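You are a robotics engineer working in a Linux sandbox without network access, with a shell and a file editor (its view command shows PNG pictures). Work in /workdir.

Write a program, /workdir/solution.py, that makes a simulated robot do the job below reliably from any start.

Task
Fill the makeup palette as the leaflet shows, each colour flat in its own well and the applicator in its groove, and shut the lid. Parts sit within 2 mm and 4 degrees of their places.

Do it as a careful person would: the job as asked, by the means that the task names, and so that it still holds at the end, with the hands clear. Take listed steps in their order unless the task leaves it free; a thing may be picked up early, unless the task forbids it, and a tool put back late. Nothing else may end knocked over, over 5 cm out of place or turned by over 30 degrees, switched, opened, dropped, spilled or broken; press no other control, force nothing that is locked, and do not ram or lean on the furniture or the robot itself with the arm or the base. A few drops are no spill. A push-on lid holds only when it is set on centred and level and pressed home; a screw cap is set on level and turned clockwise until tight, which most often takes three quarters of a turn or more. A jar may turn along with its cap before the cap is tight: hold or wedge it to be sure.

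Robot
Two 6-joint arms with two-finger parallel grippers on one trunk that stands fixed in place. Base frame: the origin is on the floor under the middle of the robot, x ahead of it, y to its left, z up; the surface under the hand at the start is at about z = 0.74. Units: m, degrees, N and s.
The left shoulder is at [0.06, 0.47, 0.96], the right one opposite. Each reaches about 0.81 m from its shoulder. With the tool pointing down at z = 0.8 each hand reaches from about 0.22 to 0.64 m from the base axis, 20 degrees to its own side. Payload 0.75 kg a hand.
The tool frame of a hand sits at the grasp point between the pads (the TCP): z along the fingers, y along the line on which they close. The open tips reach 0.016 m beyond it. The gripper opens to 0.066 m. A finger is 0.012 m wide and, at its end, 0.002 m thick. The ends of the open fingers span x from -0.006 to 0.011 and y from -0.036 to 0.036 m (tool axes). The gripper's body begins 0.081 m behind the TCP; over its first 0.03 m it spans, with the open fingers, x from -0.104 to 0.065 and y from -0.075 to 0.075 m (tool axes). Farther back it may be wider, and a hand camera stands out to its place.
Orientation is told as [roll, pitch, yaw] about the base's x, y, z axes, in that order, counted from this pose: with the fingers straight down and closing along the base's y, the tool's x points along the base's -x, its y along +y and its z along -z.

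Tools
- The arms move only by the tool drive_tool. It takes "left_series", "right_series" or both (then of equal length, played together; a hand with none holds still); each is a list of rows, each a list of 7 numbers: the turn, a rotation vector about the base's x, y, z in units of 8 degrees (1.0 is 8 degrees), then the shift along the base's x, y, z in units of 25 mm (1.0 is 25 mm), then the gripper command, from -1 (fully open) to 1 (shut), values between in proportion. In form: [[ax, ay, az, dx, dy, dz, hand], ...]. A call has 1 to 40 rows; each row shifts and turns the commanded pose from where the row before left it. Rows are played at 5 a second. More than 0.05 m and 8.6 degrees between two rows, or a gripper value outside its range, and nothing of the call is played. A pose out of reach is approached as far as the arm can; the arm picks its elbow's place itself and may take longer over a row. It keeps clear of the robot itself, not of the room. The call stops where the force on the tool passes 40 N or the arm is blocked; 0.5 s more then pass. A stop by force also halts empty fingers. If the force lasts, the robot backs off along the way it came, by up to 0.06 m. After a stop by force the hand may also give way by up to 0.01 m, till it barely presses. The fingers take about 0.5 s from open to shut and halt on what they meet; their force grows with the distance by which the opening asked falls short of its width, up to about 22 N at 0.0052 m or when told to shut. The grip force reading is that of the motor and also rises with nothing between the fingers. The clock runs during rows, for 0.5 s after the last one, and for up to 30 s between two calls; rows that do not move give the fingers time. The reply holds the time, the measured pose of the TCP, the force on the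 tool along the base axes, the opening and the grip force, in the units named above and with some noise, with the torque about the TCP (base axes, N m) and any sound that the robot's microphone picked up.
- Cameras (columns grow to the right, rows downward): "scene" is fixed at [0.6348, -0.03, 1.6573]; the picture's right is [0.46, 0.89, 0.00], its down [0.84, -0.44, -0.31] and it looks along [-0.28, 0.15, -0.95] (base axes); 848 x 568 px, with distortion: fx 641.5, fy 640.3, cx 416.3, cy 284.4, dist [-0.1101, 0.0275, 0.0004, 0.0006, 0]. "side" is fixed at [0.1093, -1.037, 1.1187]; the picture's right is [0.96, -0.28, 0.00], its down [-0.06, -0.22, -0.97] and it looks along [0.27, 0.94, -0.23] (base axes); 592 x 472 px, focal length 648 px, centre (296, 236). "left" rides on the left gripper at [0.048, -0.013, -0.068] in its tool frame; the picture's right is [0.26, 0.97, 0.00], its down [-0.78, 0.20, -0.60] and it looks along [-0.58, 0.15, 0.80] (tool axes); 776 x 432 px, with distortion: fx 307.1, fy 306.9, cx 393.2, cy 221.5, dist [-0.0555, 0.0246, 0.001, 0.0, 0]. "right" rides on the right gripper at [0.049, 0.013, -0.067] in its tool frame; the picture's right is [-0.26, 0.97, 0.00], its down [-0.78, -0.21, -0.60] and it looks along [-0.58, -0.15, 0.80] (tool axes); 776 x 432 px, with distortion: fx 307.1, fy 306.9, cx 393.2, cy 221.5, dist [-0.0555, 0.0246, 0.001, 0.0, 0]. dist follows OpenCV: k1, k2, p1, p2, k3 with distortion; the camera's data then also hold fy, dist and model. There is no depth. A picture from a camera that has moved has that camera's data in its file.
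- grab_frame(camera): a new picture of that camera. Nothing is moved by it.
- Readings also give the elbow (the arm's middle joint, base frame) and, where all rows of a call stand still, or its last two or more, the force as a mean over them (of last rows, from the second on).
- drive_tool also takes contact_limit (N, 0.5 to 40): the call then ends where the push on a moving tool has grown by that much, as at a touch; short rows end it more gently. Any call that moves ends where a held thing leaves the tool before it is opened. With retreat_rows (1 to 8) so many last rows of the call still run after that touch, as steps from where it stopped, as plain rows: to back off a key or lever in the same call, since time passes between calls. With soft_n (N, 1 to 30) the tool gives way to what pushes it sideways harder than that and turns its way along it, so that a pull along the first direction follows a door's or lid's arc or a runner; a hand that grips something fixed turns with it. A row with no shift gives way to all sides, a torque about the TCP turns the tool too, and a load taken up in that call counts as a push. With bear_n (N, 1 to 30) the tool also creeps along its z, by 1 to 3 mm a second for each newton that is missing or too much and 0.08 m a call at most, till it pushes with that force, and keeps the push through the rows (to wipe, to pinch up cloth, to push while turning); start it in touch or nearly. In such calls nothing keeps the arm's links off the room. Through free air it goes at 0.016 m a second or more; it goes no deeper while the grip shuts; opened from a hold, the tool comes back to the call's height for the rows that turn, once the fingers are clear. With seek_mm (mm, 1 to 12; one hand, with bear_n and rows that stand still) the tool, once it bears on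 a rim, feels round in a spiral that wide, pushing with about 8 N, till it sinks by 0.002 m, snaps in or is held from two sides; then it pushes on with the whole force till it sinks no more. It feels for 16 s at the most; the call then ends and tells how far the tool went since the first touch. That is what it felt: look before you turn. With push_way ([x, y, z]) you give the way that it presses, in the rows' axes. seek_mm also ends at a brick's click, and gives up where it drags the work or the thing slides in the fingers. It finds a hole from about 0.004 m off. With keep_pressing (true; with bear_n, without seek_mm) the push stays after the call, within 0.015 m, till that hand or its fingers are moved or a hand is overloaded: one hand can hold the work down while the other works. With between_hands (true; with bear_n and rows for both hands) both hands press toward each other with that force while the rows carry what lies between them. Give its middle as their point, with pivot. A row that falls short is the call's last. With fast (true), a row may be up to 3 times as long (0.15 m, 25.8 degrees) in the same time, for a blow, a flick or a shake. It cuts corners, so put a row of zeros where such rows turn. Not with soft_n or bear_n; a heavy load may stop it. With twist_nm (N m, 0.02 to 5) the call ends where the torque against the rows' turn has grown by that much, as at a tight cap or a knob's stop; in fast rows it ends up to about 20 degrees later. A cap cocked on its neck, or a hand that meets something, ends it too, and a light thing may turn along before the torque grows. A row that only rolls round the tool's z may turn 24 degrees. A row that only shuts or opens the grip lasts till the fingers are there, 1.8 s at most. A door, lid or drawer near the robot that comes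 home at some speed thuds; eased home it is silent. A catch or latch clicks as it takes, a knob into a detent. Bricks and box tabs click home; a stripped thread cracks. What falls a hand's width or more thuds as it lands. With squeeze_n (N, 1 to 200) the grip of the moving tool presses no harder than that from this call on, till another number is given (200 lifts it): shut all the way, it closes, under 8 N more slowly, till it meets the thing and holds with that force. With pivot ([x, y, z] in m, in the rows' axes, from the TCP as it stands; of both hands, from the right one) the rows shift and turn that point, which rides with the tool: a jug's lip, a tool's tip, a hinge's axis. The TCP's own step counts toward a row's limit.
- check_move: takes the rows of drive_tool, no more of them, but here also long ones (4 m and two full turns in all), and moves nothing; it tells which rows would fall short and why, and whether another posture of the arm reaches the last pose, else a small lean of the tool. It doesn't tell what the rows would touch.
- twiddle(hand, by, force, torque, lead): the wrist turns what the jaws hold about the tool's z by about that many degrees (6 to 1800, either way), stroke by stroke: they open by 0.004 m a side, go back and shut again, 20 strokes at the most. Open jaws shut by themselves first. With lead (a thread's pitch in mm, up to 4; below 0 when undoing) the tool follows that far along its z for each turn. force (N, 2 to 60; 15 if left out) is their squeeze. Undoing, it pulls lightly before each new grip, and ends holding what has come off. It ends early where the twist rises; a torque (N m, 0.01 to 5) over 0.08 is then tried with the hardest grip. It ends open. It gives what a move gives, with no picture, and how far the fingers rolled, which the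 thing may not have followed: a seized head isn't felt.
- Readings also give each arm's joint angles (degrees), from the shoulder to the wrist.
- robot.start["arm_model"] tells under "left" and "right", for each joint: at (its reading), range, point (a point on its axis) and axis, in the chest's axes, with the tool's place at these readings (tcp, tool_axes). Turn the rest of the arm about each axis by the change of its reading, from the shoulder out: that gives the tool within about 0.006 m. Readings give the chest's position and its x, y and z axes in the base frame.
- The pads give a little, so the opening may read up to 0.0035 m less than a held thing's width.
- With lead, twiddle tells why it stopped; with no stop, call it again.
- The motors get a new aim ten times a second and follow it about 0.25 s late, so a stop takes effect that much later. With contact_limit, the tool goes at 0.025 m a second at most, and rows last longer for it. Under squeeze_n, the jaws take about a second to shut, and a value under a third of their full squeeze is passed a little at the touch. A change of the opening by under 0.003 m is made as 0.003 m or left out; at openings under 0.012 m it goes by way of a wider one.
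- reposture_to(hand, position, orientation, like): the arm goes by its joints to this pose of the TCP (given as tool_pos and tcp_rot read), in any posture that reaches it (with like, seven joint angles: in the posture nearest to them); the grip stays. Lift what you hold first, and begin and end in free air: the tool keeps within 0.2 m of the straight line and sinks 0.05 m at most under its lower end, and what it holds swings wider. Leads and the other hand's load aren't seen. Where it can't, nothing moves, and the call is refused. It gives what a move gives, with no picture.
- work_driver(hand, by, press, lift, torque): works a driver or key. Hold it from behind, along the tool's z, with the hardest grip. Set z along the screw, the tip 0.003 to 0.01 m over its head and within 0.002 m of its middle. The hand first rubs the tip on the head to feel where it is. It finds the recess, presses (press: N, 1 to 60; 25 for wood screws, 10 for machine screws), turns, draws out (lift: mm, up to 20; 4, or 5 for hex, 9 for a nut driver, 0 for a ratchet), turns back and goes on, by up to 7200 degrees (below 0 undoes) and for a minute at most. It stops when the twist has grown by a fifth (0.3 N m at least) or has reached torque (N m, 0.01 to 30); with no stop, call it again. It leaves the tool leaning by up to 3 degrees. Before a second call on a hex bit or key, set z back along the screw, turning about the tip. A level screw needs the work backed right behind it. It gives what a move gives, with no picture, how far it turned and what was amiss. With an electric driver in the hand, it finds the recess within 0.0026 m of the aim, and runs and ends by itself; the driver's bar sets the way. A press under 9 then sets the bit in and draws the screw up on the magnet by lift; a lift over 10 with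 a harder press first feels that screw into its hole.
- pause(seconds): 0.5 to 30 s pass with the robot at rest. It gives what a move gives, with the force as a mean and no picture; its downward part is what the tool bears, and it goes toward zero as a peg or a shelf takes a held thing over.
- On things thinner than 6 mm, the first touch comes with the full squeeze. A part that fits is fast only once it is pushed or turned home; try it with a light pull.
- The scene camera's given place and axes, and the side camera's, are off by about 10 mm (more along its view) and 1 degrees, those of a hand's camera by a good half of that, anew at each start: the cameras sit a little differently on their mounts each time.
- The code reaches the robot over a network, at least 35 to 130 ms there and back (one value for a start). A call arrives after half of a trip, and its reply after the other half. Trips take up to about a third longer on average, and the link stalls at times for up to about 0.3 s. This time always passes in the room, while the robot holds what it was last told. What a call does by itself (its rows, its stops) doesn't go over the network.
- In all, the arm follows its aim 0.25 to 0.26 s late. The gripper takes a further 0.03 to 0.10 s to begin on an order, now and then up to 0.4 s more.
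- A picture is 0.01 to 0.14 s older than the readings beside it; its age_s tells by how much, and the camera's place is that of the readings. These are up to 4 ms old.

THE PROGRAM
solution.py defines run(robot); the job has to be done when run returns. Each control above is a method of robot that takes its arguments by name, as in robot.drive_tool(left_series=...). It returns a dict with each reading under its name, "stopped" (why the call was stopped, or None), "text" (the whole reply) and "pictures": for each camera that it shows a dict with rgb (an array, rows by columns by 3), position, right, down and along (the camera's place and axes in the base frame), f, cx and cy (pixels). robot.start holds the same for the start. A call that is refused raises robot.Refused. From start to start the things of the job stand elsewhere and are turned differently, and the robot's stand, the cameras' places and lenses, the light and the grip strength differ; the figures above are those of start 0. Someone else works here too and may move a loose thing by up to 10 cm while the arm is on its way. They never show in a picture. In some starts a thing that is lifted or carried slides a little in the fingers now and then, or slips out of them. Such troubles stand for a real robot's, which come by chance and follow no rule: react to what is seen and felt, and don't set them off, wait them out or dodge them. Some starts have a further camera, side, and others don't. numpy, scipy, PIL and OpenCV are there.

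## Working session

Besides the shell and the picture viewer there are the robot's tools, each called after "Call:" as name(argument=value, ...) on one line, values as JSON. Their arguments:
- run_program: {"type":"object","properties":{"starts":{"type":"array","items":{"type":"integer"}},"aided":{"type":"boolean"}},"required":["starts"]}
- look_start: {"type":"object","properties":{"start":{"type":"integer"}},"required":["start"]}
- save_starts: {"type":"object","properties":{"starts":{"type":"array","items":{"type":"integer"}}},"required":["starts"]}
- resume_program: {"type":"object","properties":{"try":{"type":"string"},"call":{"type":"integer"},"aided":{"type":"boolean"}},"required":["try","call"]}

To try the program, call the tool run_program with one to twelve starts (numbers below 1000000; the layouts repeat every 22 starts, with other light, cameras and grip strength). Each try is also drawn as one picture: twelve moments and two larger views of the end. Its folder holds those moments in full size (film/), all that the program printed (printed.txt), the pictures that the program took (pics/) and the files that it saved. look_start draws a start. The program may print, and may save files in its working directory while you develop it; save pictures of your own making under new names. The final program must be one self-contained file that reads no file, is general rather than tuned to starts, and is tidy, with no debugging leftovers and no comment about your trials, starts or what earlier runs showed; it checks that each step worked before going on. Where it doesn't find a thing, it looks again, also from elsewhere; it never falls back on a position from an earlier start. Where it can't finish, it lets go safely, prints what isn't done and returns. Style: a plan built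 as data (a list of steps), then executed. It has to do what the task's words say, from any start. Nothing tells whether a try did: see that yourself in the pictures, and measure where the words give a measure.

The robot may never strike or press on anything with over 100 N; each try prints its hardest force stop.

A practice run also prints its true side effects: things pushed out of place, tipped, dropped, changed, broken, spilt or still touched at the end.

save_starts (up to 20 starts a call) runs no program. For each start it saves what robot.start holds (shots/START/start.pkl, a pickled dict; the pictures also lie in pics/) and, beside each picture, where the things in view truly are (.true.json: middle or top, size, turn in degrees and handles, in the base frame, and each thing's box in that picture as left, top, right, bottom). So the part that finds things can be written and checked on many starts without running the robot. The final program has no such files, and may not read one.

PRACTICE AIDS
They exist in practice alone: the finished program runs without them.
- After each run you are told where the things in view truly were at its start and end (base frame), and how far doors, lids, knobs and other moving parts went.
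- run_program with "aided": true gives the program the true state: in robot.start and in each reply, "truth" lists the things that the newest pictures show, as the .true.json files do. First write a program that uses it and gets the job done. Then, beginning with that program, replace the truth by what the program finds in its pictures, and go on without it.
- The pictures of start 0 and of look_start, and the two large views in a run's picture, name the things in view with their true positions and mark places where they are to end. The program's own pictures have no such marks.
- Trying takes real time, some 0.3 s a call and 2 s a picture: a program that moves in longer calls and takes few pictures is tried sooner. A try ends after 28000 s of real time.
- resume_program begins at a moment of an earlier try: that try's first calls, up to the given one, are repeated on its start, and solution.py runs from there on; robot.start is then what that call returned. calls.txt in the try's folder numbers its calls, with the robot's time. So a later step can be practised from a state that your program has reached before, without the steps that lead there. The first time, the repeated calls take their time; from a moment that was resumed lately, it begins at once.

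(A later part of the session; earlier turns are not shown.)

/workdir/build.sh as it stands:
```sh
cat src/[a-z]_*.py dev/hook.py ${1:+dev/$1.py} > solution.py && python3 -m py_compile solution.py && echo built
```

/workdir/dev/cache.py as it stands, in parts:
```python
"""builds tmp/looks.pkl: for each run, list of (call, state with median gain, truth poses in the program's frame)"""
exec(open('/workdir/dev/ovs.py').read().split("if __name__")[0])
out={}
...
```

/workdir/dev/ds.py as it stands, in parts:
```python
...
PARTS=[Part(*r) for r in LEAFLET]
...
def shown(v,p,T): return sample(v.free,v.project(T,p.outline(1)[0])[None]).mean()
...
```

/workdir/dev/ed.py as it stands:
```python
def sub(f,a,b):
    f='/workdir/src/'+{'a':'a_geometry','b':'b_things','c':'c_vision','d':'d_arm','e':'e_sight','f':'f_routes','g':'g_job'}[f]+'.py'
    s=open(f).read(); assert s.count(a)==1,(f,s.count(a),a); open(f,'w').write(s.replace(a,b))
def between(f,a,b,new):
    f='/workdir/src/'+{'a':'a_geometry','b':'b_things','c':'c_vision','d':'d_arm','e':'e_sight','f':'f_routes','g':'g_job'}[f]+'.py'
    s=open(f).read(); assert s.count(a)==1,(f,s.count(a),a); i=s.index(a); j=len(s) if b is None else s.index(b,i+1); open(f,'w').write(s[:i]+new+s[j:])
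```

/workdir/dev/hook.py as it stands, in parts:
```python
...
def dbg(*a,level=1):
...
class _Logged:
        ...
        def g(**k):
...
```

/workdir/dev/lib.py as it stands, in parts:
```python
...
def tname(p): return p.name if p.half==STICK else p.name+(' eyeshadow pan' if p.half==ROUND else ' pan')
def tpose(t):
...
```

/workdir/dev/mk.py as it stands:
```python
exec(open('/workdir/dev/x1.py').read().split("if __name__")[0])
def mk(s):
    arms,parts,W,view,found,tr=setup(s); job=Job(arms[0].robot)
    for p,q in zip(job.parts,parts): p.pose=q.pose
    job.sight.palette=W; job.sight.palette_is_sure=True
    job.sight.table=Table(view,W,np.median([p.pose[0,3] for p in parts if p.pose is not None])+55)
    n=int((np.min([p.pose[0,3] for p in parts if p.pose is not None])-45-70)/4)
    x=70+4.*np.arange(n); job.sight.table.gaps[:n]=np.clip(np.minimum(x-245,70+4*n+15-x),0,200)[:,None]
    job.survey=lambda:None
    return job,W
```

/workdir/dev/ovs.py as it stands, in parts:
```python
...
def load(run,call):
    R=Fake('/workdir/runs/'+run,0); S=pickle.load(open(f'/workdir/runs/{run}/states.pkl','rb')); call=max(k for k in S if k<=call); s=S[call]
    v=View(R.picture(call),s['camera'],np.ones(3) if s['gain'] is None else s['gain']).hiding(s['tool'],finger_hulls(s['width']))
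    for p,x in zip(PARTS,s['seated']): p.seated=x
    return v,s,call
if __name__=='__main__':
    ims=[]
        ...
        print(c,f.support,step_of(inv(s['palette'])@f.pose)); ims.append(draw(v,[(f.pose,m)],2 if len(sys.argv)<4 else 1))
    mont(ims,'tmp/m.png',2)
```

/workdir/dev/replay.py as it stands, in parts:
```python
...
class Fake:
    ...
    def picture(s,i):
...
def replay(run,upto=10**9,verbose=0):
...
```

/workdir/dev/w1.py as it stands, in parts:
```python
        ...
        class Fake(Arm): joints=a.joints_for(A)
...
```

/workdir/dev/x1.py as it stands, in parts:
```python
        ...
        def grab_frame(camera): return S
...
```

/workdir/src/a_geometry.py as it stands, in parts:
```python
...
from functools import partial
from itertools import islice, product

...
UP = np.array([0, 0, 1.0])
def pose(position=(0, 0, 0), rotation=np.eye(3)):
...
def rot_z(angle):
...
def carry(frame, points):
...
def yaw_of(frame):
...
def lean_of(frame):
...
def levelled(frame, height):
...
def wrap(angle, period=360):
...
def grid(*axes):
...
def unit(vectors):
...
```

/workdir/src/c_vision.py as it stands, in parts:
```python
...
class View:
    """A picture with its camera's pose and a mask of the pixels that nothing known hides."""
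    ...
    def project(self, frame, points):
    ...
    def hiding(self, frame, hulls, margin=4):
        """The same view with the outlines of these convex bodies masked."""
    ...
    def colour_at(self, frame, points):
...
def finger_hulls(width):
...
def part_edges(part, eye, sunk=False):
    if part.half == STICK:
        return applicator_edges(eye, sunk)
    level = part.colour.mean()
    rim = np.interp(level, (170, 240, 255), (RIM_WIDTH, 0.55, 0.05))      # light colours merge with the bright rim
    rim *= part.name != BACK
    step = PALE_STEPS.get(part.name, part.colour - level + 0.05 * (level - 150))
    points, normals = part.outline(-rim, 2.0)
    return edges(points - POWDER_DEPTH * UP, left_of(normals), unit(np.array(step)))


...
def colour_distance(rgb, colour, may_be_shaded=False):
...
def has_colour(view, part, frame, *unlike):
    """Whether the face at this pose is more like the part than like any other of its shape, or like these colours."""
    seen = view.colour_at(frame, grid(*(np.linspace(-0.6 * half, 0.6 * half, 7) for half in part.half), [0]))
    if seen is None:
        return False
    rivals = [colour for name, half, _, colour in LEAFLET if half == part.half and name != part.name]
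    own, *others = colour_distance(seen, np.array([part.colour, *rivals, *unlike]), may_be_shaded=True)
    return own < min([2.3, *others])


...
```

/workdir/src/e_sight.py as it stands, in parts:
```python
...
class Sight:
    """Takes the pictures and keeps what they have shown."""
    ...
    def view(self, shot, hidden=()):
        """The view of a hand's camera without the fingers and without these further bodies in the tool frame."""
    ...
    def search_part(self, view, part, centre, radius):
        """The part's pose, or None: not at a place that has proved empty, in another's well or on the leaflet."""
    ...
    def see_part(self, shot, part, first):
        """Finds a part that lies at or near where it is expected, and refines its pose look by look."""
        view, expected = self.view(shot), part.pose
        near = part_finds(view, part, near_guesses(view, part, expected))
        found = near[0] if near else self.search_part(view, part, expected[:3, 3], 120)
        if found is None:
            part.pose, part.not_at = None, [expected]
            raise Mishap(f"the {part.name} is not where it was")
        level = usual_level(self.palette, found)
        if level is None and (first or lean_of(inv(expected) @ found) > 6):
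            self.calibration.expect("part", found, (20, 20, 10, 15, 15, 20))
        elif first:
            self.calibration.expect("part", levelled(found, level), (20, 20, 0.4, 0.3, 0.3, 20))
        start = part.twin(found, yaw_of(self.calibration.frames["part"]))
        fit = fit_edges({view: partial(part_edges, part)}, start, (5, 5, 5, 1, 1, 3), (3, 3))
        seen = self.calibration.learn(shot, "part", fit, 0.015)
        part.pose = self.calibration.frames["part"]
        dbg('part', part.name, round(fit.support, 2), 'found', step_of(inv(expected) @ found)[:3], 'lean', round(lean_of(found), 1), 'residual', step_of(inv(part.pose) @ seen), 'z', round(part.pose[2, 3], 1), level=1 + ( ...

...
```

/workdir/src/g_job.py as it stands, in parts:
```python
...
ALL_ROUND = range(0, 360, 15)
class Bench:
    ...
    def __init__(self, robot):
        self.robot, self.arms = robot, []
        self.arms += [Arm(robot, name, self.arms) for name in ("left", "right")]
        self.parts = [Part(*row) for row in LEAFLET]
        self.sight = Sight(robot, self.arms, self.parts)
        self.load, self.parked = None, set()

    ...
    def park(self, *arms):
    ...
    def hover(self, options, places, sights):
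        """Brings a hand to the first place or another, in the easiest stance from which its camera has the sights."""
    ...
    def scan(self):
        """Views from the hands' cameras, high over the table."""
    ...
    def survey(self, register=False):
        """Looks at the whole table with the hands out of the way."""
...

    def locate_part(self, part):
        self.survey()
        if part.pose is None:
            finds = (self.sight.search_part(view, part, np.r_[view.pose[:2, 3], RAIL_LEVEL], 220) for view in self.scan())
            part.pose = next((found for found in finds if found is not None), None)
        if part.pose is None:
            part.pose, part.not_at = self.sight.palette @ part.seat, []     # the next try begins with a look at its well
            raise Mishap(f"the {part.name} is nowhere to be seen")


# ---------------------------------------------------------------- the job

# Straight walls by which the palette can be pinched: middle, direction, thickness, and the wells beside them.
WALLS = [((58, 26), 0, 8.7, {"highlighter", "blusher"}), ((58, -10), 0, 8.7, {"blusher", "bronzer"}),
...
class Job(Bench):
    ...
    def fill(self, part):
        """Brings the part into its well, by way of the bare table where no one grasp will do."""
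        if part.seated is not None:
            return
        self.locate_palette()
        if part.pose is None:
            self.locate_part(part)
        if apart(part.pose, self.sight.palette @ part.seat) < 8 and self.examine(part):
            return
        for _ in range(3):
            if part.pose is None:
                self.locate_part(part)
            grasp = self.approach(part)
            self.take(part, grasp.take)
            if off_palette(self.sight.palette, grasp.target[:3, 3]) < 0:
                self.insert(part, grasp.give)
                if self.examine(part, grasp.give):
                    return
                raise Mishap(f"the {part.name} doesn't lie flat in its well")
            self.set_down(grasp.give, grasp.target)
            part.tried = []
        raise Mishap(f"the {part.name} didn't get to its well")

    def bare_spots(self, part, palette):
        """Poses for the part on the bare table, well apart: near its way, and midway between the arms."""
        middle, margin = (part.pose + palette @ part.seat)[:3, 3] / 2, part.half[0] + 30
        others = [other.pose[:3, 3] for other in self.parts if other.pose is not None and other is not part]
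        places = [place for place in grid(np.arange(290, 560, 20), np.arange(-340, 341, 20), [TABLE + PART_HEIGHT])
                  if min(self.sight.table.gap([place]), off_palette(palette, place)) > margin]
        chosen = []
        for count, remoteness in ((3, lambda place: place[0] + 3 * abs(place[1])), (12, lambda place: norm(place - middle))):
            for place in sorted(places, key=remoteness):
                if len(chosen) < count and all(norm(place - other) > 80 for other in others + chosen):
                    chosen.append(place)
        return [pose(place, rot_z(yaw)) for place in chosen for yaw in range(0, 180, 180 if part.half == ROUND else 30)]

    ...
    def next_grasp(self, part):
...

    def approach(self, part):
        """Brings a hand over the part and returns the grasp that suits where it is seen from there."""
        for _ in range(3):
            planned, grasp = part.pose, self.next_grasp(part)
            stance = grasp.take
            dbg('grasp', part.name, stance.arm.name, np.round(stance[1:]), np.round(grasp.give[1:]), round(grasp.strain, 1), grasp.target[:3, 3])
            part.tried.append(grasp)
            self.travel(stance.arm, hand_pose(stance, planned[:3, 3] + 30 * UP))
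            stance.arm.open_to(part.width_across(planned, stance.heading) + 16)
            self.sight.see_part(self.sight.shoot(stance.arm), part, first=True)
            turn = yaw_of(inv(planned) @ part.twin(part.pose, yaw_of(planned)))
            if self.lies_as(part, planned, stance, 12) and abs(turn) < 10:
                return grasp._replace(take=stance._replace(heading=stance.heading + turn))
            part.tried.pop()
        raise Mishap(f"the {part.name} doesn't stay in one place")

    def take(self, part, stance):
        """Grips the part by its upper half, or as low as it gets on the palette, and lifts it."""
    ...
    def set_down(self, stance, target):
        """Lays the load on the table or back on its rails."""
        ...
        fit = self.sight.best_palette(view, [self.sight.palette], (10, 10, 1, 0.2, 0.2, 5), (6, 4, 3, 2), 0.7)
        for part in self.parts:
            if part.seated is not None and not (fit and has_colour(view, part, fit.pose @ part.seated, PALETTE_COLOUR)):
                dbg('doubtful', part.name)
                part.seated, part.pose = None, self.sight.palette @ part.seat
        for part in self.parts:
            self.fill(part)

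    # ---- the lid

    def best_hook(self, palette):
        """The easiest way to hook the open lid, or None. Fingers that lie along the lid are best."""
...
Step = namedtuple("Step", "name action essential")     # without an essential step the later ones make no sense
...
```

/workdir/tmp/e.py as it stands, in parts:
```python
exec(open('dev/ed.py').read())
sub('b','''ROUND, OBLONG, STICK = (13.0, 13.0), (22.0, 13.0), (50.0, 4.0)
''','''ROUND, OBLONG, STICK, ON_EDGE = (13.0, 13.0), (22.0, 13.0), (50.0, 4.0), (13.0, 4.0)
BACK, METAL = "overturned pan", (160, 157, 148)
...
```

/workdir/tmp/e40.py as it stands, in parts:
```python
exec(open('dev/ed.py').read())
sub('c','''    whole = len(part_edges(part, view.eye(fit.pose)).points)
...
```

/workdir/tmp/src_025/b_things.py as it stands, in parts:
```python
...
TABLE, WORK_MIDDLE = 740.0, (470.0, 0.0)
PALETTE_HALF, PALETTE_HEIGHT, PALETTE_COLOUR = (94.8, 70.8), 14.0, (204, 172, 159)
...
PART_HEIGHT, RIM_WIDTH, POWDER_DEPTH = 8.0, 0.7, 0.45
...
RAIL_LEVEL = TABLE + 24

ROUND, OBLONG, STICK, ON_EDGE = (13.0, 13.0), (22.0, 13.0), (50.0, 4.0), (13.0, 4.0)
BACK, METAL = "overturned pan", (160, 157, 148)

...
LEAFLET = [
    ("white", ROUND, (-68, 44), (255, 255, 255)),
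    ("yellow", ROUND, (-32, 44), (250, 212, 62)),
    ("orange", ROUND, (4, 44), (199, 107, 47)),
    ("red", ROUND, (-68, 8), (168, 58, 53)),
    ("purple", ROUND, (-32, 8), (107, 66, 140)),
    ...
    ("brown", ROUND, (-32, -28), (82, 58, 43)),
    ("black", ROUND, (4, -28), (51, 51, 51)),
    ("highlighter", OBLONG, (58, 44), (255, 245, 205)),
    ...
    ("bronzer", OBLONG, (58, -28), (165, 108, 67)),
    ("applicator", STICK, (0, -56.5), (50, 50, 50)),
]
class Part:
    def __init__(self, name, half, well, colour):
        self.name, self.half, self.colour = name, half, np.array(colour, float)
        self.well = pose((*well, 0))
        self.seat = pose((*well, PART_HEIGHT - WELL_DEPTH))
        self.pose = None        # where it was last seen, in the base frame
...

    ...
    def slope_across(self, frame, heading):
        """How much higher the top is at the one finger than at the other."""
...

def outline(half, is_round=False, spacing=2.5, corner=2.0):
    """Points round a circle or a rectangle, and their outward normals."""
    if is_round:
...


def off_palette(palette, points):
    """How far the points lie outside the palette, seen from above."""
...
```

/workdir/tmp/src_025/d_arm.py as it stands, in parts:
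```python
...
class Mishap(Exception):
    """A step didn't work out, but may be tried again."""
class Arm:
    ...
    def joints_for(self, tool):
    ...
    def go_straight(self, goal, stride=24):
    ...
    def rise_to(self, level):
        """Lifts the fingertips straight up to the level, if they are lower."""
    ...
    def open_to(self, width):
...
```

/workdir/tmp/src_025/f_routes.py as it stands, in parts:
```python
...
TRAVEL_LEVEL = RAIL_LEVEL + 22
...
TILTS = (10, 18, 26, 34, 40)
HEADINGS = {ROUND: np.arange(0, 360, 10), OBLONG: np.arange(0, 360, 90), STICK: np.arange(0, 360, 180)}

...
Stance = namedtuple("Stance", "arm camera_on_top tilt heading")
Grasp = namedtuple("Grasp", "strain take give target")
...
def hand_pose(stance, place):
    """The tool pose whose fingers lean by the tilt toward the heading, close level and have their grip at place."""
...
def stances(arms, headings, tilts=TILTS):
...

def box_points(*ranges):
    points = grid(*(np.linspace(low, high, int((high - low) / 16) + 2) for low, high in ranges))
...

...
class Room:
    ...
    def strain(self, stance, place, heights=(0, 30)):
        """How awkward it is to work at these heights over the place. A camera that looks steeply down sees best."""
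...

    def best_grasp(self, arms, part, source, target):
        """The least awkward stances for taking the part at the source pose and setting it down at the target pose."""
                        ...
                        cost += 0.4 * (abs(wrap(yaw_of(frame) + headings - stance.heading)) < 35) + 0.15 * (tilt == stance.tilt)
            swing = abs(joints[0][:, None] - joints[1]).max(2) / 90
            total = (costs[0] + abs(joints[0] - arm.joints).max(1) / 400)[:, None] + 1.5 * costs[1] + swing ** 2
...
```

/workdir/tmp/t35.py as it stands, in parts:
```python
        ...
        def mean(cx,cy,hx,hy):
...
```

```bash
cd /workdir; cp -r src tmp/src_026a; cat > tmp/e41.py <<'E'
exec(open('dev/ed.py').read())
sub('b','ROUND, OBLONG, STICK, ON_EDGE = (13.0, 13.0), (22.0, 13.0), (50.0, 4.0), (13.0, 4.0)\nBACK, METAL = "overturned pan", (160, 157, 148)',
 'ROUND, OBLONG, STICK = (13.0, 13.0), (22.0, 13.0), (50.0, 4.0)\nBACK, METAL, BLACK = "overturned pan", (160, 157, 148), (51, 51, 51)')
sub('b','(4, -28), (51, 51, 51))','(4, -28), BLACK)')
sub('b','(0, -56.5), (50, 50, 50))','(0, -56.5), BLACK)')
sub('b','''        self.well = pose((*well, 0))
''','''        self.rivals = [other for _, size, _, other in LEAFLET if size == half and other != colour]
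        self.well = pose((*well, 0))
''')
sub('b','''def outline(half, is_round''','''class Back(Part):
    """Any pan of this shape that lies face down and shows its bare metal."""

    def __init__(self, half):
        super().__init__(BACK, half, (0, 0), METAL)
        self.rivals = [PALETTE_COLOUR, BLACK]


def outline(half, is_round''')
sub('c','''    rivals = [colour for name, half, _, colour in LEAFLET if half == part.half and name != part.name]
    own, *others = colour_distance(seen, np.array([part.colour, *rivals, *unlike]), may_be_shaded=True)''','''    own, *others = colour_distance(seen, np.array([part.colour, *part.rivals, *unlike]), may_be_shaded=True)''')
sub('c','"""Whether the face at this pose is more like the part than like any other of its shape, or like these colours."""','"""Whether the face at this pose is more like the part than like its rivals or these further colours."""')
sub('c','''    rim = np.interp(level, (170, 240, 255), (RIM_WIDTH, 0.55, 0.05))      # light colours merge with the bright rim
    rim *= part.name != BACK
''','''    rim = np.interp(level, (170, 240, 255), (RIM_WIDTH, 0.55, 0.05))      # light colours merge with the bright rim
    rim = 0 if part.name == BACK else rim
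''')
sub('e','part.pose, part.not_at = None, [expected]','part.pose, part.not_at = None, part.not_at + [expected]')
sub('f','''HEADINGS = {''','''LEVEL_HOLDS = [(hold, hold) for hold in product((True, False), TILTS)]      # the camera's side and the tilt, at both ends
TURNING_HOLDS = [((True, 40), (False, 47))]     # these stand a pan on its edge
HEADINGS = {''')
between('f','    def best_grasp','            swing = abs','''    def best_grasp(self, arms, part, source, target, holds=LEVEL_HOLDS):
        """The least awkward stances for taking the part at the source pose and setting it down at the target pose."""
        headings, best = HEADINGS[part.half], Grasp(np.inf, None, None, target)
        for arm, ends in product(arms, holds):
            options, costs, joints = [], [], []
            for frame, hold in zip((source, target), ends):
                options.append([Stance(arm, *hold, yaw_of(frame) + heading) for heading in headings])
                costs.append(np.array([self.strain(stance, frame[:3, 3]) for stance in options[-1]]))
                joints.append(np.array([arm.joints_for(hand_pose(stance, frame[:3, 3])) for stance in options[-1]]))
            costs[0] += [(part.slope_across(source, stance.heading) / 3) ** 2 for stance in options[0]]
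            for missed in part.missed:
                costs[0] += 5 * np.exp(-(wrap(yaw_of(source) + headings - missed, 180) / 40) ** 2)
            for tried in part.tried:
                for end, old in enumerate((tried.take, tried.give)):
                    costs[end] += [resemblance(stance, old) for stance in options[end]]
''')
sub('f','''def box_points''','''def resemblance(stance, other):
    if stance[:2] != other[:2]:
        return 0
    return 0.4 * (abs(wrap(stance.heading - other.heading)) < 35) + 0.15 * (stance.tilt == other.tilt)


def box_points''')
between('g','    def locate_part','''

# ---------------------------------------------------------------- the job''','''    def find(self, part):
        """The part's pose as the scene camera shows it, or else a hand's camera; None if none does."""
        searches = chain([(self.survey(), np.array([*WORK_MIDDLE, RAIL_LEVEL]), 400)],
                         ((view, np.r_[view.pose[:2, 3], RAIL_LEVEL], 220) for view in self.scan()))
        finds = (self.sight.search_part(view, part, centre, radius) for view, centre, radius in searches)
        return next((found for found in finds if found is not None), None)
''')
sub('a','import islice, product','import chain, islice, product')
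sub('g','''        self.sight = Sight(robot''','''        self.backs = {half: Back(half) for half in (ROUND, OBLONG)}
        self.sight = Sight(robot''')
sub('g','''    def bare_spots(self''','''    def locate_part(self, part):
        """Finds a part whose place isn't known. A pan that doesn't show may lie face down."""
        part.pose = self.find(part)
        if part.pose is None:
            part.pose, part.not_at = self.sight.palette @ part.seat, []     # the next try begins with a look at its well
            if part.half != STICK and self.turn_over(self.backs[part.half]):
                raise Mishap(f"the {part.name} lay face down")
            raise Mishap(f"the {part.name} is nowhere to be seen")

    def bare_spots(self''')
sub('g','grasp = self.approach(part)','grasp = self.approach(part, self.next_grasp)')
sub('g','def approach(self, part):','def approach(self, part, choose_grasp):')
sub('g','part.pose, self.next_grasp(part)','part.pose, choose_grasp(part)')
sub('g','''    # ---- the lid
''','''    # ---- a pan that has fallen on its face

    def turning_grasp(self, back):
        """The grasp that stands the pan on its edge at a bare spot, or failing that, one that lays it there."""
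        room, spots = self.room, self.bare_spots(back, self.sight.palette)
        for holds, rise in ((TURNING_HOLDS, 9), (LEVEL_HOLDS, 0)):
            grasps = (room.best_grasp(self.arms, back, back.pose, pose(rise * UP) @ spot, holds) for spot in spots)
            best = min(grasps, key=lambda grasp: grasp.strain)
            if best.strain < np.inf:
                return best
        raise Mishap(f"no hand reaches the {back.name}")

    def turn_over(self, back):
        """Stands an overturned pan on its edge and tips it onto its back; tells whether there was one."""
        back.pose = self.find(back)
        if back.pose is None:
            back.not_at = []
            return False
        for _ in range(3):
            grasp = self.approach(back, self.turning_grasp)
            self.take(back, grasp.take)
            lying = hand_pose(grasp.give, grasp.target[:3, 3]) @ self.load.held
            lying[2, 3] += TABLE - carry(lying, back.hull())[:, 2].min()
            self.set_down(grasp.give, lying)
            if lean_of(lying) > 45:
                self.topple(grasp.give.arm, back)
                return True
        raise Mishap(f"there is no room to turn the {back.name}")

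    def topple(self, arm, back):
        """Pushes a standing pan over, toward its back, with the shut fingertips."""
        hull, way = carry(back.pose, back.hull()), unit(back.pose[:3, 2] * (1, 1, 0))
        touch = np.r_[hull.mean(0)[:2], hull[:, 2].max() - 7]
        arm.open_to(0)
        stance = self.hover(stances([arm], ALL_ROUND, [10]), [touch - 22 * way + 25 * UP], hull)
        for reach in (-22, 12):
            arm.go_straight(hand_pose(stance, touch + reach * way), 6)
        arm.rise_to(TRAVEL_LEVEL)

    # ---- the lid
''')
E
python3 tmp/e41.py; sh build.sh; cat > tmp/u7.py <<'E'
exec(open('/workdir/dev/mk.py').read())
import time
from multiprocessing import Pool
def f(s):
    job,W=mk(s); t=time.time(); rng=np.random.default_rng(s); o=[]
    for k in rng.choice(12,4,replace=False):
        p=job.parts[k]; b=job.backs[p.half]; u=rng.uniform(0,1); xy=(u*p.pose+(1-u)*W@p.seat)[:2,3]
        b.pose=pose((*xy,762 if off_palette(W,np.r_[xy,0])<0 else 752),rot_z(rng.uniform(0,180)))
        try: g=job.turning_grasp(b); o.append((p.half[0],xy.round(),round(g.strain,1),g.take.arm.name[0],g.take[1:3],round(g.take.heading),round(g.give.heading),g.target[:3,3]))
        except Mishap as e: o.append((xy,e))
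    return s,round(time.time()-t),o
np.set_printoptions(legacy='1.25',suppress=True)
with Pool(2) as pool:
    for s,t,o in pool.imap(f,(0,1,4,8,10,16,19,20)):
        for r in o: print(s,t,*r,flush=True)
E
time python3 tmp/u7.py
```

```text
built
0 3 13.0 [420. 231.] 20.4 l (True, 40) 464 240 [310. -80. 757.]
0 3 13.0 [465. 159.] 20.4 l (True, 40) 241 60 [330. 160. 757.]
0 3 13.0 [478. 158.] 20.3 l (True, 40) 248 60 [330. 160. 757.]
0 3 13.0 [414. 187.] 20.4 l (True, 40) 80 220 [290.   0. 757.]
1 3 13.0 [501. -34.] 19.5 r (True, 40) 86 270 [ 310. -180.  757.]
1 3 13.0 [540. 126.] 20.2 l (True, 40) 274 100 [370. 220. 757.]
1 3 22.0 [ 540. -217.] 20.4 r (True, 40) 95 270 [ 370. -260.  757.]
1 3 13.0 [575.  31.] 21.6 l (True, 40) 297 90 [370. 220. 757.]
4 6 13.0 [461.   5.] 20.2 r (True, 40) 98 270 [ 310. -240.  757.]
4 6 22.0 [ 457. -281.] 27.6 r (False, 40) 121 120 [ 310. -100.  748.]
4 6 22.0 [ 411. -288.] 22.1 r (True, 40) 98 300 [ 310. -100.  757.]
4 6 22.0 [ 509. -286.] 21.1 r (True, 40) 86 300 [ 310. -100.  757.]
8 3 13.0 [567. 235.] 20.3 l (True, 40) 270 90 [370. 240. 757.]
8 3 13.0 [493. 201.] 20.3 l (True, 40) 237 60 [370. 140. 757.]
8 3 22.0 [479. -24.] 19.7 r (True, 40) 86 270 [ 350. -240.  757.]
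8 3 13.0 [478. 149.] 20.3 l (True, 40) 236 60 [370. 140. 757.]
10 9 13.0 [465.  79.] 20.2 l (True, 40) 254 80 [330. 160. 757.]
10 9 [ 444.23 -170.09] no hand reaches the overturned pan
10 9 13.0 [477.  26.] 19.6 l (True, 40) 262 90 [310. 240. 757.]
10 9 [ 501.14 -177.63] no hand reaches the overturned pan
16 2 22.0 [ 474. -233.] 20.6 r (True, 40) 94 300 [ 310. -100.  757.]
16 2 13.0 [462. 135.] 20.3 l (True, 40) 234 80 [470. 260. 757.]
16 2 13.0 [460. -74.] 19.5 l (True, 40) 284 90 [310. 240. 757.]
16 2 22.0 [ 435. -187.] 19.9 r (True, 40) 305 150 [ 310. -100.  757.]
19 3 13.0 [493. 177.] 20.3 l (True, 40) 249 70 [390. 180. 757.]
19 3 22.0 [558. -93.] 20.5 r (True, 40) 367 180 [ 350. -240.  757.]
19 3 13.0 [515. 126.] 19.8 l (True, 40) 395 180 [290. 120. 757.]
19 3 13.0 [575. 190.] 20.2 l (True, 40) 279 100 [390. 280. 757.]
20 2 13.0 [546. -21.] 21.2 l (True, 40) 333 200 [370. 300. 757.]
20 2 22.0 [ 490. -179.] 19.9 r (True, 40) 448 270 [ 370. -260.  757.]
20 2 13.0 [498.  45.] 20.1 l (True, 40) 271 100 [350. 220. 757.]
20 2 13.0 [507.  67.] 20.2 l (True, 40) 269 100 [350. 220. 757.]
real	0m21.556s
user	0m37.684s
sys	0m0.327s
```

```bash
cd /workdir; cat > dev/flip.py <<'E'

# dev only: turns some pans face down first, to exercise the recovery
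_make_plan=make_plan
def _flip(job,part):
    if part.name in _flipped: return
    _flipped.add(part.name); find=job.find; job.find=lambda p:p.pose
    try: job.turn_over(part)
    finally: job.find=find; part.pose=None; part.tried=[]
    job.park(*job.arms); job.robot.grab_frame(camera='scene'); dbg('truth',part)
_flipped=set()
def make_plan(job):
    plan=_make_plan(job)[:5]; k=int(abs(job.robot.start['left_tool_pos'][0])*1e4)%3
    for i in (0,(1,2,3)[k],(8,7,4)[k],9,(10,11,10)[k]):
        p=job.parts[i]
        if i not in (0,9): plan.append(Step('flip '+p.name,partial(_flip,job,p),False))
        plan.append(Step('put '+p.name,partial(job.fill,p),False))
    return plan
E
sh build.sh flip
```

```text
built
```

Call:
run_program(starts=[2,7], aided=true)

```text
start 2: the program ran to its end; ended at 4020 s after 1394 calls; force stops 0; side effects: none; picture: runs/026_start2/film.png
truly, at the start (base frame, m): makeup palette middle [0.456, 0.009, 0.748], turned -97.0 degrees; white eyeshadow pan middle [0.465, 0.16, 0.76], turned -90.0 degrees; yellow eyeshadow pan middle [0.41, 0.16, 0.76], turned -90.0 degrees; orange eyeshadow pan middle [0.52, 0.215, 0.76], turned -90.0 degrees; red eyeshadow pan middle [0.41, 0.27, 0.76], turned -90.0 degrees; purple eyeshadow pan middle [0.52, 0.16, 0.76], turned -90.0 degrees; blue eyeshadow pan middle [0.465, 0.27, 0.76], turned -90.0 degrees; green eyeshadow pan middle [0.41, 0.215, 0.76], turned -90.0 degrees; brown eyeshadow pan middle [0.52, 0.27, 0.76], turned -90.0 degrees; black eyeshadow pan middle [0.465, 0.215, 0.76], turned -90.0 degrees; highlighter pan middle [0.465, -0.17, 0.76], turned -87.0 degrees; blusher pan middle [0.41, -0.17, 0.76], turned -87.0 degrees; bronzer pan middle [0.52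, -0.17, 0.76], turned -87.0 degrees; applicator middle [0.465, -0.235, 0.76], turned 0.0 degrees; blusher board middle [0.465, -0.195, 0.748], turned -90.0 degrees; palette lid middle [0.56, -0.003, 0.82], turned to 112.8 degrees (shut 0.0, open 115.0)
truly, at the end (base frame, m): makeup palette middle [0.457, 0.007, 0.748], turned -97.0 degrees; white eyeshadow pan middle [0.506, 0.069, 0.753], turned -106.0 degrees; yellow eyeshadow pan middle [0.41, 0.16, 0.76], turned -90.0 degrees; orange eyeshadow pan middle [0.52, 0.215, 0.76], turned -90.0 degrees; red eyeshadow pan middle [0.316, -0.076, 0.744], turned 69.0 degrees; purple eyeshadow pan middle [0.339, 0.157, 0.744], turned -53.0 degrees; blue eyeshadow pan middle [0.465, 0.27, 0.76], turned -90.0 degrees; green eyeshadow pan middle [0.41, 0.215, 0.76], turned -90.0 degrees; brown eyeshadow pan middle [0.52, 0.27, 0.76], turned -90.0 degrees; black eyeshadow pan middle [0.465, 0.215, 0.76], turned -90.0 degrees; highlighter pan middle [0.492, -0.055, 0.753], turned -97.0 degrees; blusher pan middle [0.456, -0.051, 0.753], turned -97.0 degrees; bronzer pan middle [0.52, -0.17, 0.76], turned -87.0 degrees; applicator middle [0.465, -0.235, 0.76], turned 0.0 degrees; blue towel middle [0.326, -0.736, 0.745], its own corners [[0.32, -0.791, 0.748], [0.191, -0.905, 0.743], [0.433, -0.907, 0.743], [0.479, -0.609, 0.743]], 72% lying open; eyeshadow board middle [0.465, 0.215, 0.748], turned -90.0 degrees
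truly, parts that move: palette lid turns from 0 (shut) to 115 (open) degrees: 112.8 at the start, 112.8 to 115 on the way, 115 at the end
put red: the red is nowhere to be seen
put red: the red is nowhere to be seen
put red: the red is nowhere to be seen
put red: the red is nowhere to be seen
put red: the red is nowhere to be seen
put red: the red is nowhere to be seen
put red: the red is nowhere to be seen
put red: the overturned pan is not where it was
put purple: the overturned pan is not where it was
put purple: the purple is nowhere to be seen
put purple: the overturned pan is not where it was
put purple: the purple is nowhere to be seen
put purple: the purple is nowhere to be seen
put purple: the overturned pan is not where it was
put purple: the overturned pan is not where it was
put purple: the purple is nowhere to be seen
put blusher: the right arm was stopped: stopped in row 19 (right hand): the held thing left the tool; the commanded pose is now the measured one
put blusher: the overturned pan is not where it was
put blusher: the blusher is nowhere to be seen
put blusher: the right arm was stopped: stopped in row 20 (right hand): the held thing left the tool; the commanded pose is now the measured one
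put blusher: the blusher lay face down
put blusher: the blusher is not where it was
Not done: the yellow is not in its place; the orange is not in its place; the red is not in its place; the purple is not in its place; the blue is not in its place; the green is not in its place; the brown is not in its place; the black is not in its place; the bronzer is not in its place; the applicator is not in its place; the lid is not shut
calls 1395 cpu 124.9

start 7: the program ran to its end; ended at 2954 s after 1083 calls; force stops 0; side effects: none; picture: runs/026_start7/film.png
truly, at the start (base frame, m): makeup palette middle [0.503, -0.092, 0.748], turned -97.0 degrees; white eyeshadow pan middle [0.515, 0.06, 0.76], turned -90.0 degrees; yellow eyeshadow pan middle [0.46, 0.06, 0.76], turned -90.0 degrees; orange eyeshadow pan middle [0.57, 0.115, 0.76], turned -90.0 degrees; red eyeshadow pan middle [0.46, 0.17, 0.76], turned -90.0 degrees; purple eyeshadow pan middle [0.57, 0.06, 0.76], turned -90.0 degrees; blue eyeshadow pan middle [0.515, 0.17, 0.76], turned -90.0 degrees; green eyeshadow pan middle [0.46, 0.115, 0.76], turned -90.0 degrees; brown eyeshadow pan middle [0.57, 0.17, 0.76], turned -90.0 degrees; black eyeshadow pan middle [0.515, 0.115, 0.76], turned -90.0 degrees; highlighter pan middle [0.523, -0.262, 0.76], turned -82.0 degrees; blusher pan middle [0.468, -0.266, 0.76], turned -82.0 degrees; bronzer pan middle [0.577, -0.257, 0.76], turned -82.0 degrees; applicator middle [0.528, -0.327, 0.76], turned 5.0 degrees; eyeshadow board middle [0.515, 0.115, 0.748], turned -90.0 degrees; palette lid middle [0.607, -0.105, 0.82], turned to 112.8 degrees (shut 0.0, open 115.0)
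truly, at the end (base frame, m): makeup palette middle [0.504, -0.09, 0.748], turned -97.0 degrees; white eyeshadow pan middle [0.554, -0.028, 0.753], turned -108.0 degrees; yellow eyeshadow pan middle [0.55, -0.064, 0.753], turned 91.0 degrees; orange eyeshadow pan middle [0.57, 0.115, 0.76], turned -90.0 degrees; red eyeshadow pan middle [0.46, 0.17, 0.76], turned -90.0 degrees; purple eyeshadow pan middle [0.57, 0.06, 0.76], turned -90.0 degrees; blue eyeshadow pan middle [0.515, 0.17, 0.76], turned -90.0 degrees; green eyeshadow pan middle [0.46, 0.115, 0.76], turned -90.0 degrees; brown eyeshadow pan middle [0.571, 0.17, 0.76], turned -90.0 degrees; black eyeshadow pan middle [0.374, -0.151, 0.753], turned -133.0 degrees; highlighter pan middle [0.538, -0.153, 0.753], turned -97.0 degrees; blusher pan middle [0.283, -0.003, 0.762], turned -36.0 degrees; bronzer pan middle [0.577, -0.257, 0.76], turned -82.0 degrees; applicator middle [0.528, -0.327, 0.76], turned 5.0 degrees; blusher board middle [0.525, -0.287, 0.748], turned -85.0 degrees
truly, parts that move: palette lid turns from 0 (shut) to 115 (open) degrees: 112.8 at the start, 112.8 to 115 on the way, 115 at the end
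put yellow: the fingers don't get round the overturned pan
put yellow: the yellow lay face down
put black: the black is not where it was
put black: the fingers don't get round the overturned pan
put black: no hand reaches there
put black: the black is nowhere to be seen
put black: the black is not where it was
put black: the black is nowhere to be seen
put black: the black is not where it was
put black: the black is not where it was
flip blusher: the right arm was stopped: stopped in row 1 (right hand): the held thing left the tool; the commanded pose is now the measured one
put blusher: the blusher is not where it was
put blusher: the blusher is nowhere to be seen
put blusher: the overturned pan is not where it was
put blusher: the overturned pan is not where it was
put blusher: the overturned pan is not where it was
put blusher: the overturned pan is not where it was
put blusher: the blusher is not where it was
put blusher: the overturned pan is not where it was
Not done: the orange is not in its place; the red is not in its place; the purple is not in its place; the blue is not in its place; the green is not in its place; the brown is not in its place; the black is not in its place; the blusher is not in its place; the bronzer is not in its place; the applicator is not in its place; the lid is not shut
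calls 1084 cpu 165.2
```

```bash
cd /workdir; for s in 2 7; do echo == $s; grep -v "^  " runs/026_start$s/debug.txt | grep -E "grasp|MISHAP|TRUTH (red|purple|blusher|yellow|black)|set down|part over|grip" | cut -c1-170 | awk '{k=$0; sub(/^\[[0-9]+\]/,"",k); if(k!=p) print; p=k}' | sed 's/eyeshadow //; s/ palette \[.*//' | head -64; done
```

```text
== 2
[33] grasp white left [ 1. 26. 10.] [ 1. 26. -7.] 0.6 [507.63  74.19 756.87]
[50] grip [-0.27 -1.6   0.08] now [-0.67 -1.29 -0.22] width 24.3
[74] grasp red left [  1.  40. 110.] [  0.  47. 240.] 19.8 [310. -80. 757.]
[92] grip [ 1.37 -0.72  0.73] now [ 1.04 -0.81  0.76] width 24.3
[110] set down [ 2.14 -2.61  0.66]
[120] TRUTH red pan [ 169.43 -134.6    -6.  ] tilt 180 yaw 166.0
[165] MISHAP Mishap('the red is nowhere to be seen')
[172] TRUTH red pan [ 169.43 -134.6    -6.  ] tilt 180 yaw 166.0
[219] MISHAP Mishap('the red is nowhere to be seen')
[226] TRUTH red pan [ 169.43 -134.6    -6.  ] tilt 180 yaw 166.0
[273] MISHAP Mishap('the red is nowhere to be seen')
[280] TRUTH red pan [ 169.43 -134.6    -6.  ] tilt 180 yaw 166.0
[327] MISHAP Mishap('the red is nowhere to be seen')
[334] TRUTH red pan [ 169.43 -134.6    -6.  ] tilt 180 yaw 166.0
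[381] MISHAP Mishap('the red is nowhere to be seen')
[388] TRUTH red pan [ 169.43 -134.6    -6.  ] tilt 180 yaw 166.0
[435] MISHAP Mishap('the red is nowhere to be seen')
[442] TRUTH red pan [ 169.43 -134.6    -6.  ] tilt 180 yaw 166.0
[489] MISHAP Mishap('the red is nowhere to be seen')
[496] TRUTH red pan [ 169.43 -134.6    -6.  ] tilt 180 yaw 166.0
[543] grasp overturned pan right [  1.  40. 120.] [  0.  47. 270.] 19.7 [ 470. -320.  757.]
[546] MISHAP Mishap('the overturned pan is not where it was')
[546] grasp purple left [ 1. 40. 40.] [  0.  47. 190.] 19.7 [330. 160. 757.]
[564] grip [0.01 0.51 0.07] now [ 0.77 -0.46 -0.25] width 24.3
[580] set down [ 1.46 -0.08 -1.33]
[589] TRUTH purple pan [-100.64 -140.16   -6.  ] tilt 180 yaw 44.0
[613] grasp overturned pan left [ 1. 40. 90.] [  0.  47. 240.] 19.8 [310. -80. 757.]
[616] MISHAP Mishap('the overturned pan is not where it was')
[621] TRUTH purple pan [-100.64 -140.16   -6.  ] tilt 180 yaw 44.0
[668] MISHAP Mishap('the purple is nowhere to be seen')
[673] TRUTH purple pan [-100.64 -140.16   -6.  ] tilt 180 yaw 44.0
[699] grasp overturned pan right [ 1. 40. 50.] [  0.  47. 170.] 20.2 [ 310. -240.  757.]
[703] MISHAP Mishap('the overturned pan is not where it was')
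[708] TRUTH purple pan [-100.64 -140.16   -6.  ] tilt 180 yaw 44.0
[755] MISHAP Mishap('the purple is nowhere to be seen')
[760] TRUTH purple pan [-100.64 -140.16   -6.  ] tilt 180 yaw 44.0
[807] MISHAP Mishap('the purple is nowhere to be seen')
[812] TRUTH purple pan [-100.64 -140.16   -6.  ] tilt 180 yaw 44.0
[838] grasp overturned pan left [ 1. 40. 50.] [  0.  47. 200.] 20.4 [310.  80. 757.]
[841] MISHAP Mishap('the overturned pan is not where it was')
[846] TRUTH purple pan [-100.64 -140.16   -6.  ] tilt 180 yaw 44.0
[893] grasp overturned pan right [  1.  40. 310.] [  0.  47. 130.] 20.7 [ 470. -320.  757.]
[897] MISHAP Mishap('the overturned pan is not where it was')
[902] TRUTH purple pan [-100.64 -140.16   -6.  ] tilt 180 yaw 44.0
[949] MISHAP Mishap('the purple is nowhere to be seen')
[949] grasp highlighter right [  1.  26. 363.] [ 1. 26. -7.] 1.0 [491.55 -51.29 757.23]
[966] grip [ 1.18  1.59 -0.08] now [2.18 1.92 0.23] width 42.9
[986] grasp blusher right [  1.  40. 273.] [  0.  47. 120.] 20.1 [310.  80. 757.]
[1004] grip [ 0.16  0.39 -0.32] now [-0.38  0.64 -0.61] width 24.7
[1021] set down [-0.32  1.77  0.47]
[1031] TRUTH blusher pan [ -92.92 -148.32   -6.  ] tilt 180 yaw 217.0
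[1055] grasp overturned pan right [  1.  40. 119.] [  0.  47. 270.] 19.8 [ 390. -320.  757.]
[1059] part overturned pan 0.99 found [ -4.2    5.28 -20.71] lean 0.2 residual [ 0.    0.   -0.01 -0.02 -0.02 -0.  ] z 743.2
[1059] grasp overturned pan right [  1.  40. 120.] [  0.  47. 270.] 21.6 [ 390. -320.  757.]
[1092] grip [0.13 1.02 0.48] now [ 0.29  0.71 -0.87] width 24.7
[1094] MISHAP Mishap('the right arm was stopped: stopped in row 19 (right hand): the held thing left the tool; the commanded pose is now the measured one')
[1101] TRUTH blusher pan [ 97.84 -93.66  -6.  ] tilt 180 yaw 227.0
[1128] grasp overturned pan left [  1.  40. 311.] [  0.  47. 210.] 20.2 [330. 320. 757.]
[1132] MISHAP Mishap('the overturned pan is not where it was')
[1137] TRUTH blusher pan [ 97.84 -93.66  -6.  ] tilt 180 yaw 227.0
[1184] MISHAP Mishap('the blusher is nowhere to be seen')
[1189] TRUTH blusher pan [ 97.84 -93.66  -6.  ] tilt 180 yaw 227.0
[1215] grasp overturned pan right [  1.  40. 311.] [  0.  47. 120.] 20.3 [ 510. -320.  757.]
[1218] part overturned pan 1.0 found [ -4.98   6.54 -20.96] lean 0.1 residual [-0.01 -0.   -0.02 -0.01  0.03  0.  ] z 742.7
== 7
[34] grasp white left [  1.  40. 350.] [  1.  40. -27.] 3.1 [552.43 -24.15 756.91]
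[55] grip [0.77 0.05 0.9 ] now [ 0.73 -1.26  0.77] width 24.8
[73] grasp yellow left [ 1. 40. 20.] [  0.  47. 200.] 19.6 [410. 240. 757.]
[88] grip [-0.2  -0.23 -0.21] now [-0.31 -0.59 -1.53] width 24.6
[106] set down [ 0.72 -1.41  0.58]
[115] TRUTH yellow pan [-285.43 -164.6    -6.  ] tilt 180 yaw 54.0
[139] grasp overturned pan left [  1.  40. 200.] [ 0. 47. 10.] 19.8 [390.   0. 757.]
[142] part overturned pan 1.0 found [  1.78   5.38 -21.96] lean 0.0 residual [-0.    0.   -0.02  0.    0.08  0.  ] z 741.9
[142] grasp overturned pan left [  1.  40. 200.] [ 0. 47. 10.] 21.8 [390.   0. 757.]
[191] MISHAP Mishap("the fingers don't get round the overturned pan")
[199] TRUTH yellow pan [-285.43 -164.6    -6.  ] tilt 180 yaw 54.0
[225] grasp overturned pan left [  1.  40. 110.] [  0.  47. 240.] 20.3 [310. -80. 757.]
[228] part overturned pan 1.0 found [  2.13   4.9  -18.67] lean 0.0 residual [ 0.03  0.46 -2.41  0.18  0.07 -0.08] z 747.9
[242] grip [ 0.36 -1.12 -0.43] now [ 0.13 -0.7   0.62] width 24.8
[260] set down [ 0.26 -2.64  1.23]
[267] MISHAP Mishap('the yellow lay face down')
[276] TRUTH yellow pan [  39.9  -229.43   -6.  ] tilt 0 yaw 130.0
[279] grasp yellow right [  1.  34. 300.] [ 1. 34. -7.] 1.4 [548.23 -59.56 756.86]
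[294] grip [ 1.03  1.08 -0.11] now [1.03 0.98 0.09] width 24.6
[313] TRUTH yellow pan [0.59 0.49 5.  ] tilt 6 yaw 183.0
[315] TRUTH yellow pan [0.59 0.49 5.  ] tilt 10 yaw 185.0
[321] TRUTH yellow pan [0.59 0.49 3.  ] tilt 0 yaw 188.0
[321] grasp black left [ 1. 40. 30.] [  0.  47. 200.] 19.7 [410. 240. 757.]
[340] grip [ 0.65 -0.31 -0.44] now [ 0.45 -0.42 -0.74] width 24.8
[357] set down [1.03 0.07 1.35]
[366] TRUTH black pan [-320.55  -91.48   -6.  ] tilt 180 yaw 54.0
[367] grasp black left [  1.  34. 300.] [  1.  34. -67.] 1.9 [473.51 -85.27 757.15]
[371] MISHAP Mishap('the black is not where it was')
[397] grasp overturned pan left [  1.  40. 240.] [ 0. 47. 70.] 20.6 [490. 260. 757.]
[400] part overturned pan 1.0 found [  1.58   5.06 -20.99] lean 0.0 residual [-0.   -0.   -0.03 -0.    0.06 -0.  ] z 742.7
[400] grasp overturned pan left [  1.  40. 240.] [ 0. 47. 70.] 22.5 [490. 260. 757.]
[453] MISHAP Mishap("the fingers don't get round the overturned pan")
[461] TRUTH black pan [-320.55  -91.48   -6.  ] tilt 180 yaw 54.0
[487] grasp overturned pan left [  1.  40. 160.] [  0.  47. 320.] 21.8 [ 370. -140.  757.]
[490] part overturned pan 1.0 found [  2.03   5.66 -19.55] lean 0.0 residual [-0.34  0.57 -3.55 -0.03  0.35 -0.32] z 747.9
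[506] grip [-0.26  1.07 -0.15] now [-0.46  1.18 -0.35] width 24.8
[523] set down [ 1.69 -0.98  0.25]
[526] MISHAP Mishap('no hand reaches there')
[536] TRUTH black pan [ 72.39 -91.6    3.  ] tilt 90 yaw -36.0
[583] MISHAP Mishap('the black is nowhere to be seen')
[588] TRUTH black pan [ 72.39 -91.6    3.  ] tilt 90 yaw -36.0
[591] grasp black left [ 1. 40. 10.] [  1.  40. -27.] 2.5 [473.71 -84.94 756.97]
[595] MISHAP Mishap('the black is not where it was')
[642] MISHAP Mishap('the black is nowhere to be seen')
[647] TRUTH black pan [ 72.39 -91.6    3.  ] tilt 90 yaw -36.0
[650] grasp black left [  1.  34. 300.] [  1.  34. -67.] 3.3 [473.68 -85.13 757.14]
[654] MISHAP Mishap('the black is not where it was')
[680] grasp black right [  1.  26. 166.] [  1.  26. 170.] 3.7 [ 370. -140.  748.]
[683] MISHAP Mishap('the black is not where it was')
[683] grasp highlighter right [  1.  26. 368.] [ 1. 26. -7.] 1.5 [ 538.82 -147.22  757.25]
[700] grip [ 0.15 -0.55 -0.49] now [-0.27 -0.77 -1.01] width 42.8
[720] grasp blusher right [  1.  40. 278.] [  0.  47. 150.] 19.8 [290.   0. 757.]
[738] grip [ 0.32 -0.57  0.79] now [ 0.3  -0.37  0.69] width 25.0
[757] set down [2.13 2.13 0.54]
[761] MISHAP Mishap('the right arm was stopped: stopped in row 1 (right hand): the held thing left the tool; the commanded pose is now the measured one')
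[782] grasp blusher left [  1.  26. 221.] [  1.  26. 210.] 3.8 [290.  80. 748.]
[786] MISHAP Mishap('the blusher is not where it was')
[833] MISHAP Mishap('the blusher is nowhere to be seen')
[838] TRUTH blusher pan [-117.42 -235.96   12.  ] tilt 90 yaw 61.0
[867] grasp overturned pan left [  1.  40. 361.] [  0.  47. 180.] 20.1 [350. 180. 757.]
[873] part overturned pan 0.77 found [-36.52 -52.22  38.54] lean 21.6 residual [ 0. -0. -0. -0. -0.  0.] z 756.3
[873] grasp overturned pan left [ 1. 40.  2.] [  0.  47. 180.] 19.9 [350. 180. 757.]
[876] MISHAP Mishap('the overturned pan is not where it was')
[883] TRUTH blusher pan [-117.42 -235.96   12.  ] tilt 90 yaw 61.0
```

```bash
cd /workdir; cat > tmp/u8.py <<'E'
exec(open('/workdir/dev/ovs.py').read().split("if __name__")[0])
import cv2
from mont import mont
out=[]
for run,last in (('026_start2',1394),('026_start7',1083)):
    R=Fake('/workdir/runs/'+run,0); S=pickle.load(open(f'/workdir/runs/{run}/states.pkl','rb')); T={}; pal=None; seen=set(); cols={'left':[],'right':[]}; L=[]
    scene=None
    for i,e in enumerate(R.L):
        for t in e[2].get('truth',[]) or []: T[t['name']]=t
        if e[0]!='grab_frame' or i<33: continue
        cam=e[1]['camera']
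        if i in S: pal=S[i]['palette']
        if pal is None: continue
        M=levelled(pal,754)@inv(tpose(T['makeup palette']))
        backs={}
        for p in PARTS[:12]:
            t=T[tname(p)]
            if t.get('tilt',0)>170: backs[p.name]=M@pose(1000*np.array(t['centre'])+(0,0,4),rot_z(t['yaw']))
        if not backs: continue
        if cam=='scene':
            key=(cam,tuple(np.round(b[:2,3]/10).tobytes() for b in backs.values()))
            if key in seen: continue
            seen.add(key); L.append(dict(run=run,call=i,cam=cam,backs=backs,palette=pal))
        else:
            s=dict(S[i]); key=(cam,np.round(s['camera'][:3,3]/15).tobytes(),tuple(np.round(b[:2,3]/10).tobytes() for b in backs.values()))
            if key in seen: continue
            seen.add(key); L.append(dict(s,run=run,call=i,cam=cam,backs=backs))
    # scene pose and gain
    G=replay('/workdir/runs/'+run,33); J=G['JOB']
    for s in L:
        if s['cam']=='scene': s['camera']=J.sight.scene_pose; s['gain']=J.sight.gains['scene']
        s['table']=J.sight.table.__dict__
    out+=L
pickle.dump(out,open('tmp/backs2.pkl','wb')); print(len(out),sum(s['cam']=='scene' for s in out))
E
python3 tmp/u8.py; cat > tmp/u9.py <<'E'
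exec(open('/workdir/dev/ovs.py').read().split("if __name__")[0])
import cv2,builtins
np.set_printoptions(legacy='1.25',precision=2,suppress=True,linewidth=200)
B=pickle.load(open('tmp/backs2.pkl','rb')); F={}
def view_of(s):
    if s['run'] not in F: F[s['run']]=Fake('/workdir/runs/'+s['run'],0)
    v=View(F[s['run']].picture(s['call']),s['camera'],s['gain'])
    return v if s['cam']=='scene' else v.hiding(s['tool'],finger_hulls(s['width']))
def half_of(n): return [p for p in PARTS if p.name==n][0].half
if __name__=='__main__':
  tiles=[]
  for s in B:
    v=view_of(s)
    for n,T in s['backs'].items():
        b=Back(half_of(n)); d=norm((s['camera']-T)[:3,3])
        if shown(v,b,T)<.9 or (d>330 and s['cam']!='scene'): continue
        c=v.project(T,np.zeros((1,3)))[0]; r=v.focal[0]*34/d
        im=cv2.warpAffine(np.uint8(np.clip(v.rgb,0,255))[:,:,::-1],np.array([[55/r,0,55-55/r*c[0]],[0,55/r,55-55/r*c[1]]]),(110,110),flags=cv2.INTER_CUBIC)
        col=v.colour_at(T,grid((-5,0,5),(-5,0,5),[0]))
        cv2.putText(im,f"{s['run'][-1]}:{s['call']} {d:.0f}",(1,10),0,.38,(0,0,255)); cv2.putText(im,'%d %d %d'%tuple(col),(1,106),0,.36,(255,0,0)); tiles.append((d,im))
  tiles=[t for _,t in sorted(tiles,key=lambda t:t[0])]; print(len(tiles))
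  tiles=[tiles[int(i)] for i in np.linspace(0,len(tiles)-1,min(len(tiles),70))]
  tiles+=[0*tiles[0]]*(-len(tiles)%14); cv2.imwrite('tmp/m.png',np.vstack([np.hstack(tiles[i:i+14]) for i in range(0,len(tiles),14)]))
E
python3 tmp/u9.py
```

```text
Traceback (most recent call last):
  File "/workdir/tmp/u8.py", line 29, in <module>
    G=replay('/workdir/runs/'+run,33); J=G['JOB']
      ^^^^^^
NameError: name 'replay' is not defined
Traceback (most recent call last):
  File "/workdir/tmp/u9.py", line 4, in <module>
    B=pickle.load(open('tmp/backs2.pkl','rb')); F={}
                  ~~~~^^^^^^^^^^^^^^^^^^^^^^^
FileNotFoundError: [Errno 2] No such file or directory: 'tmp/backs2.pkl'
```

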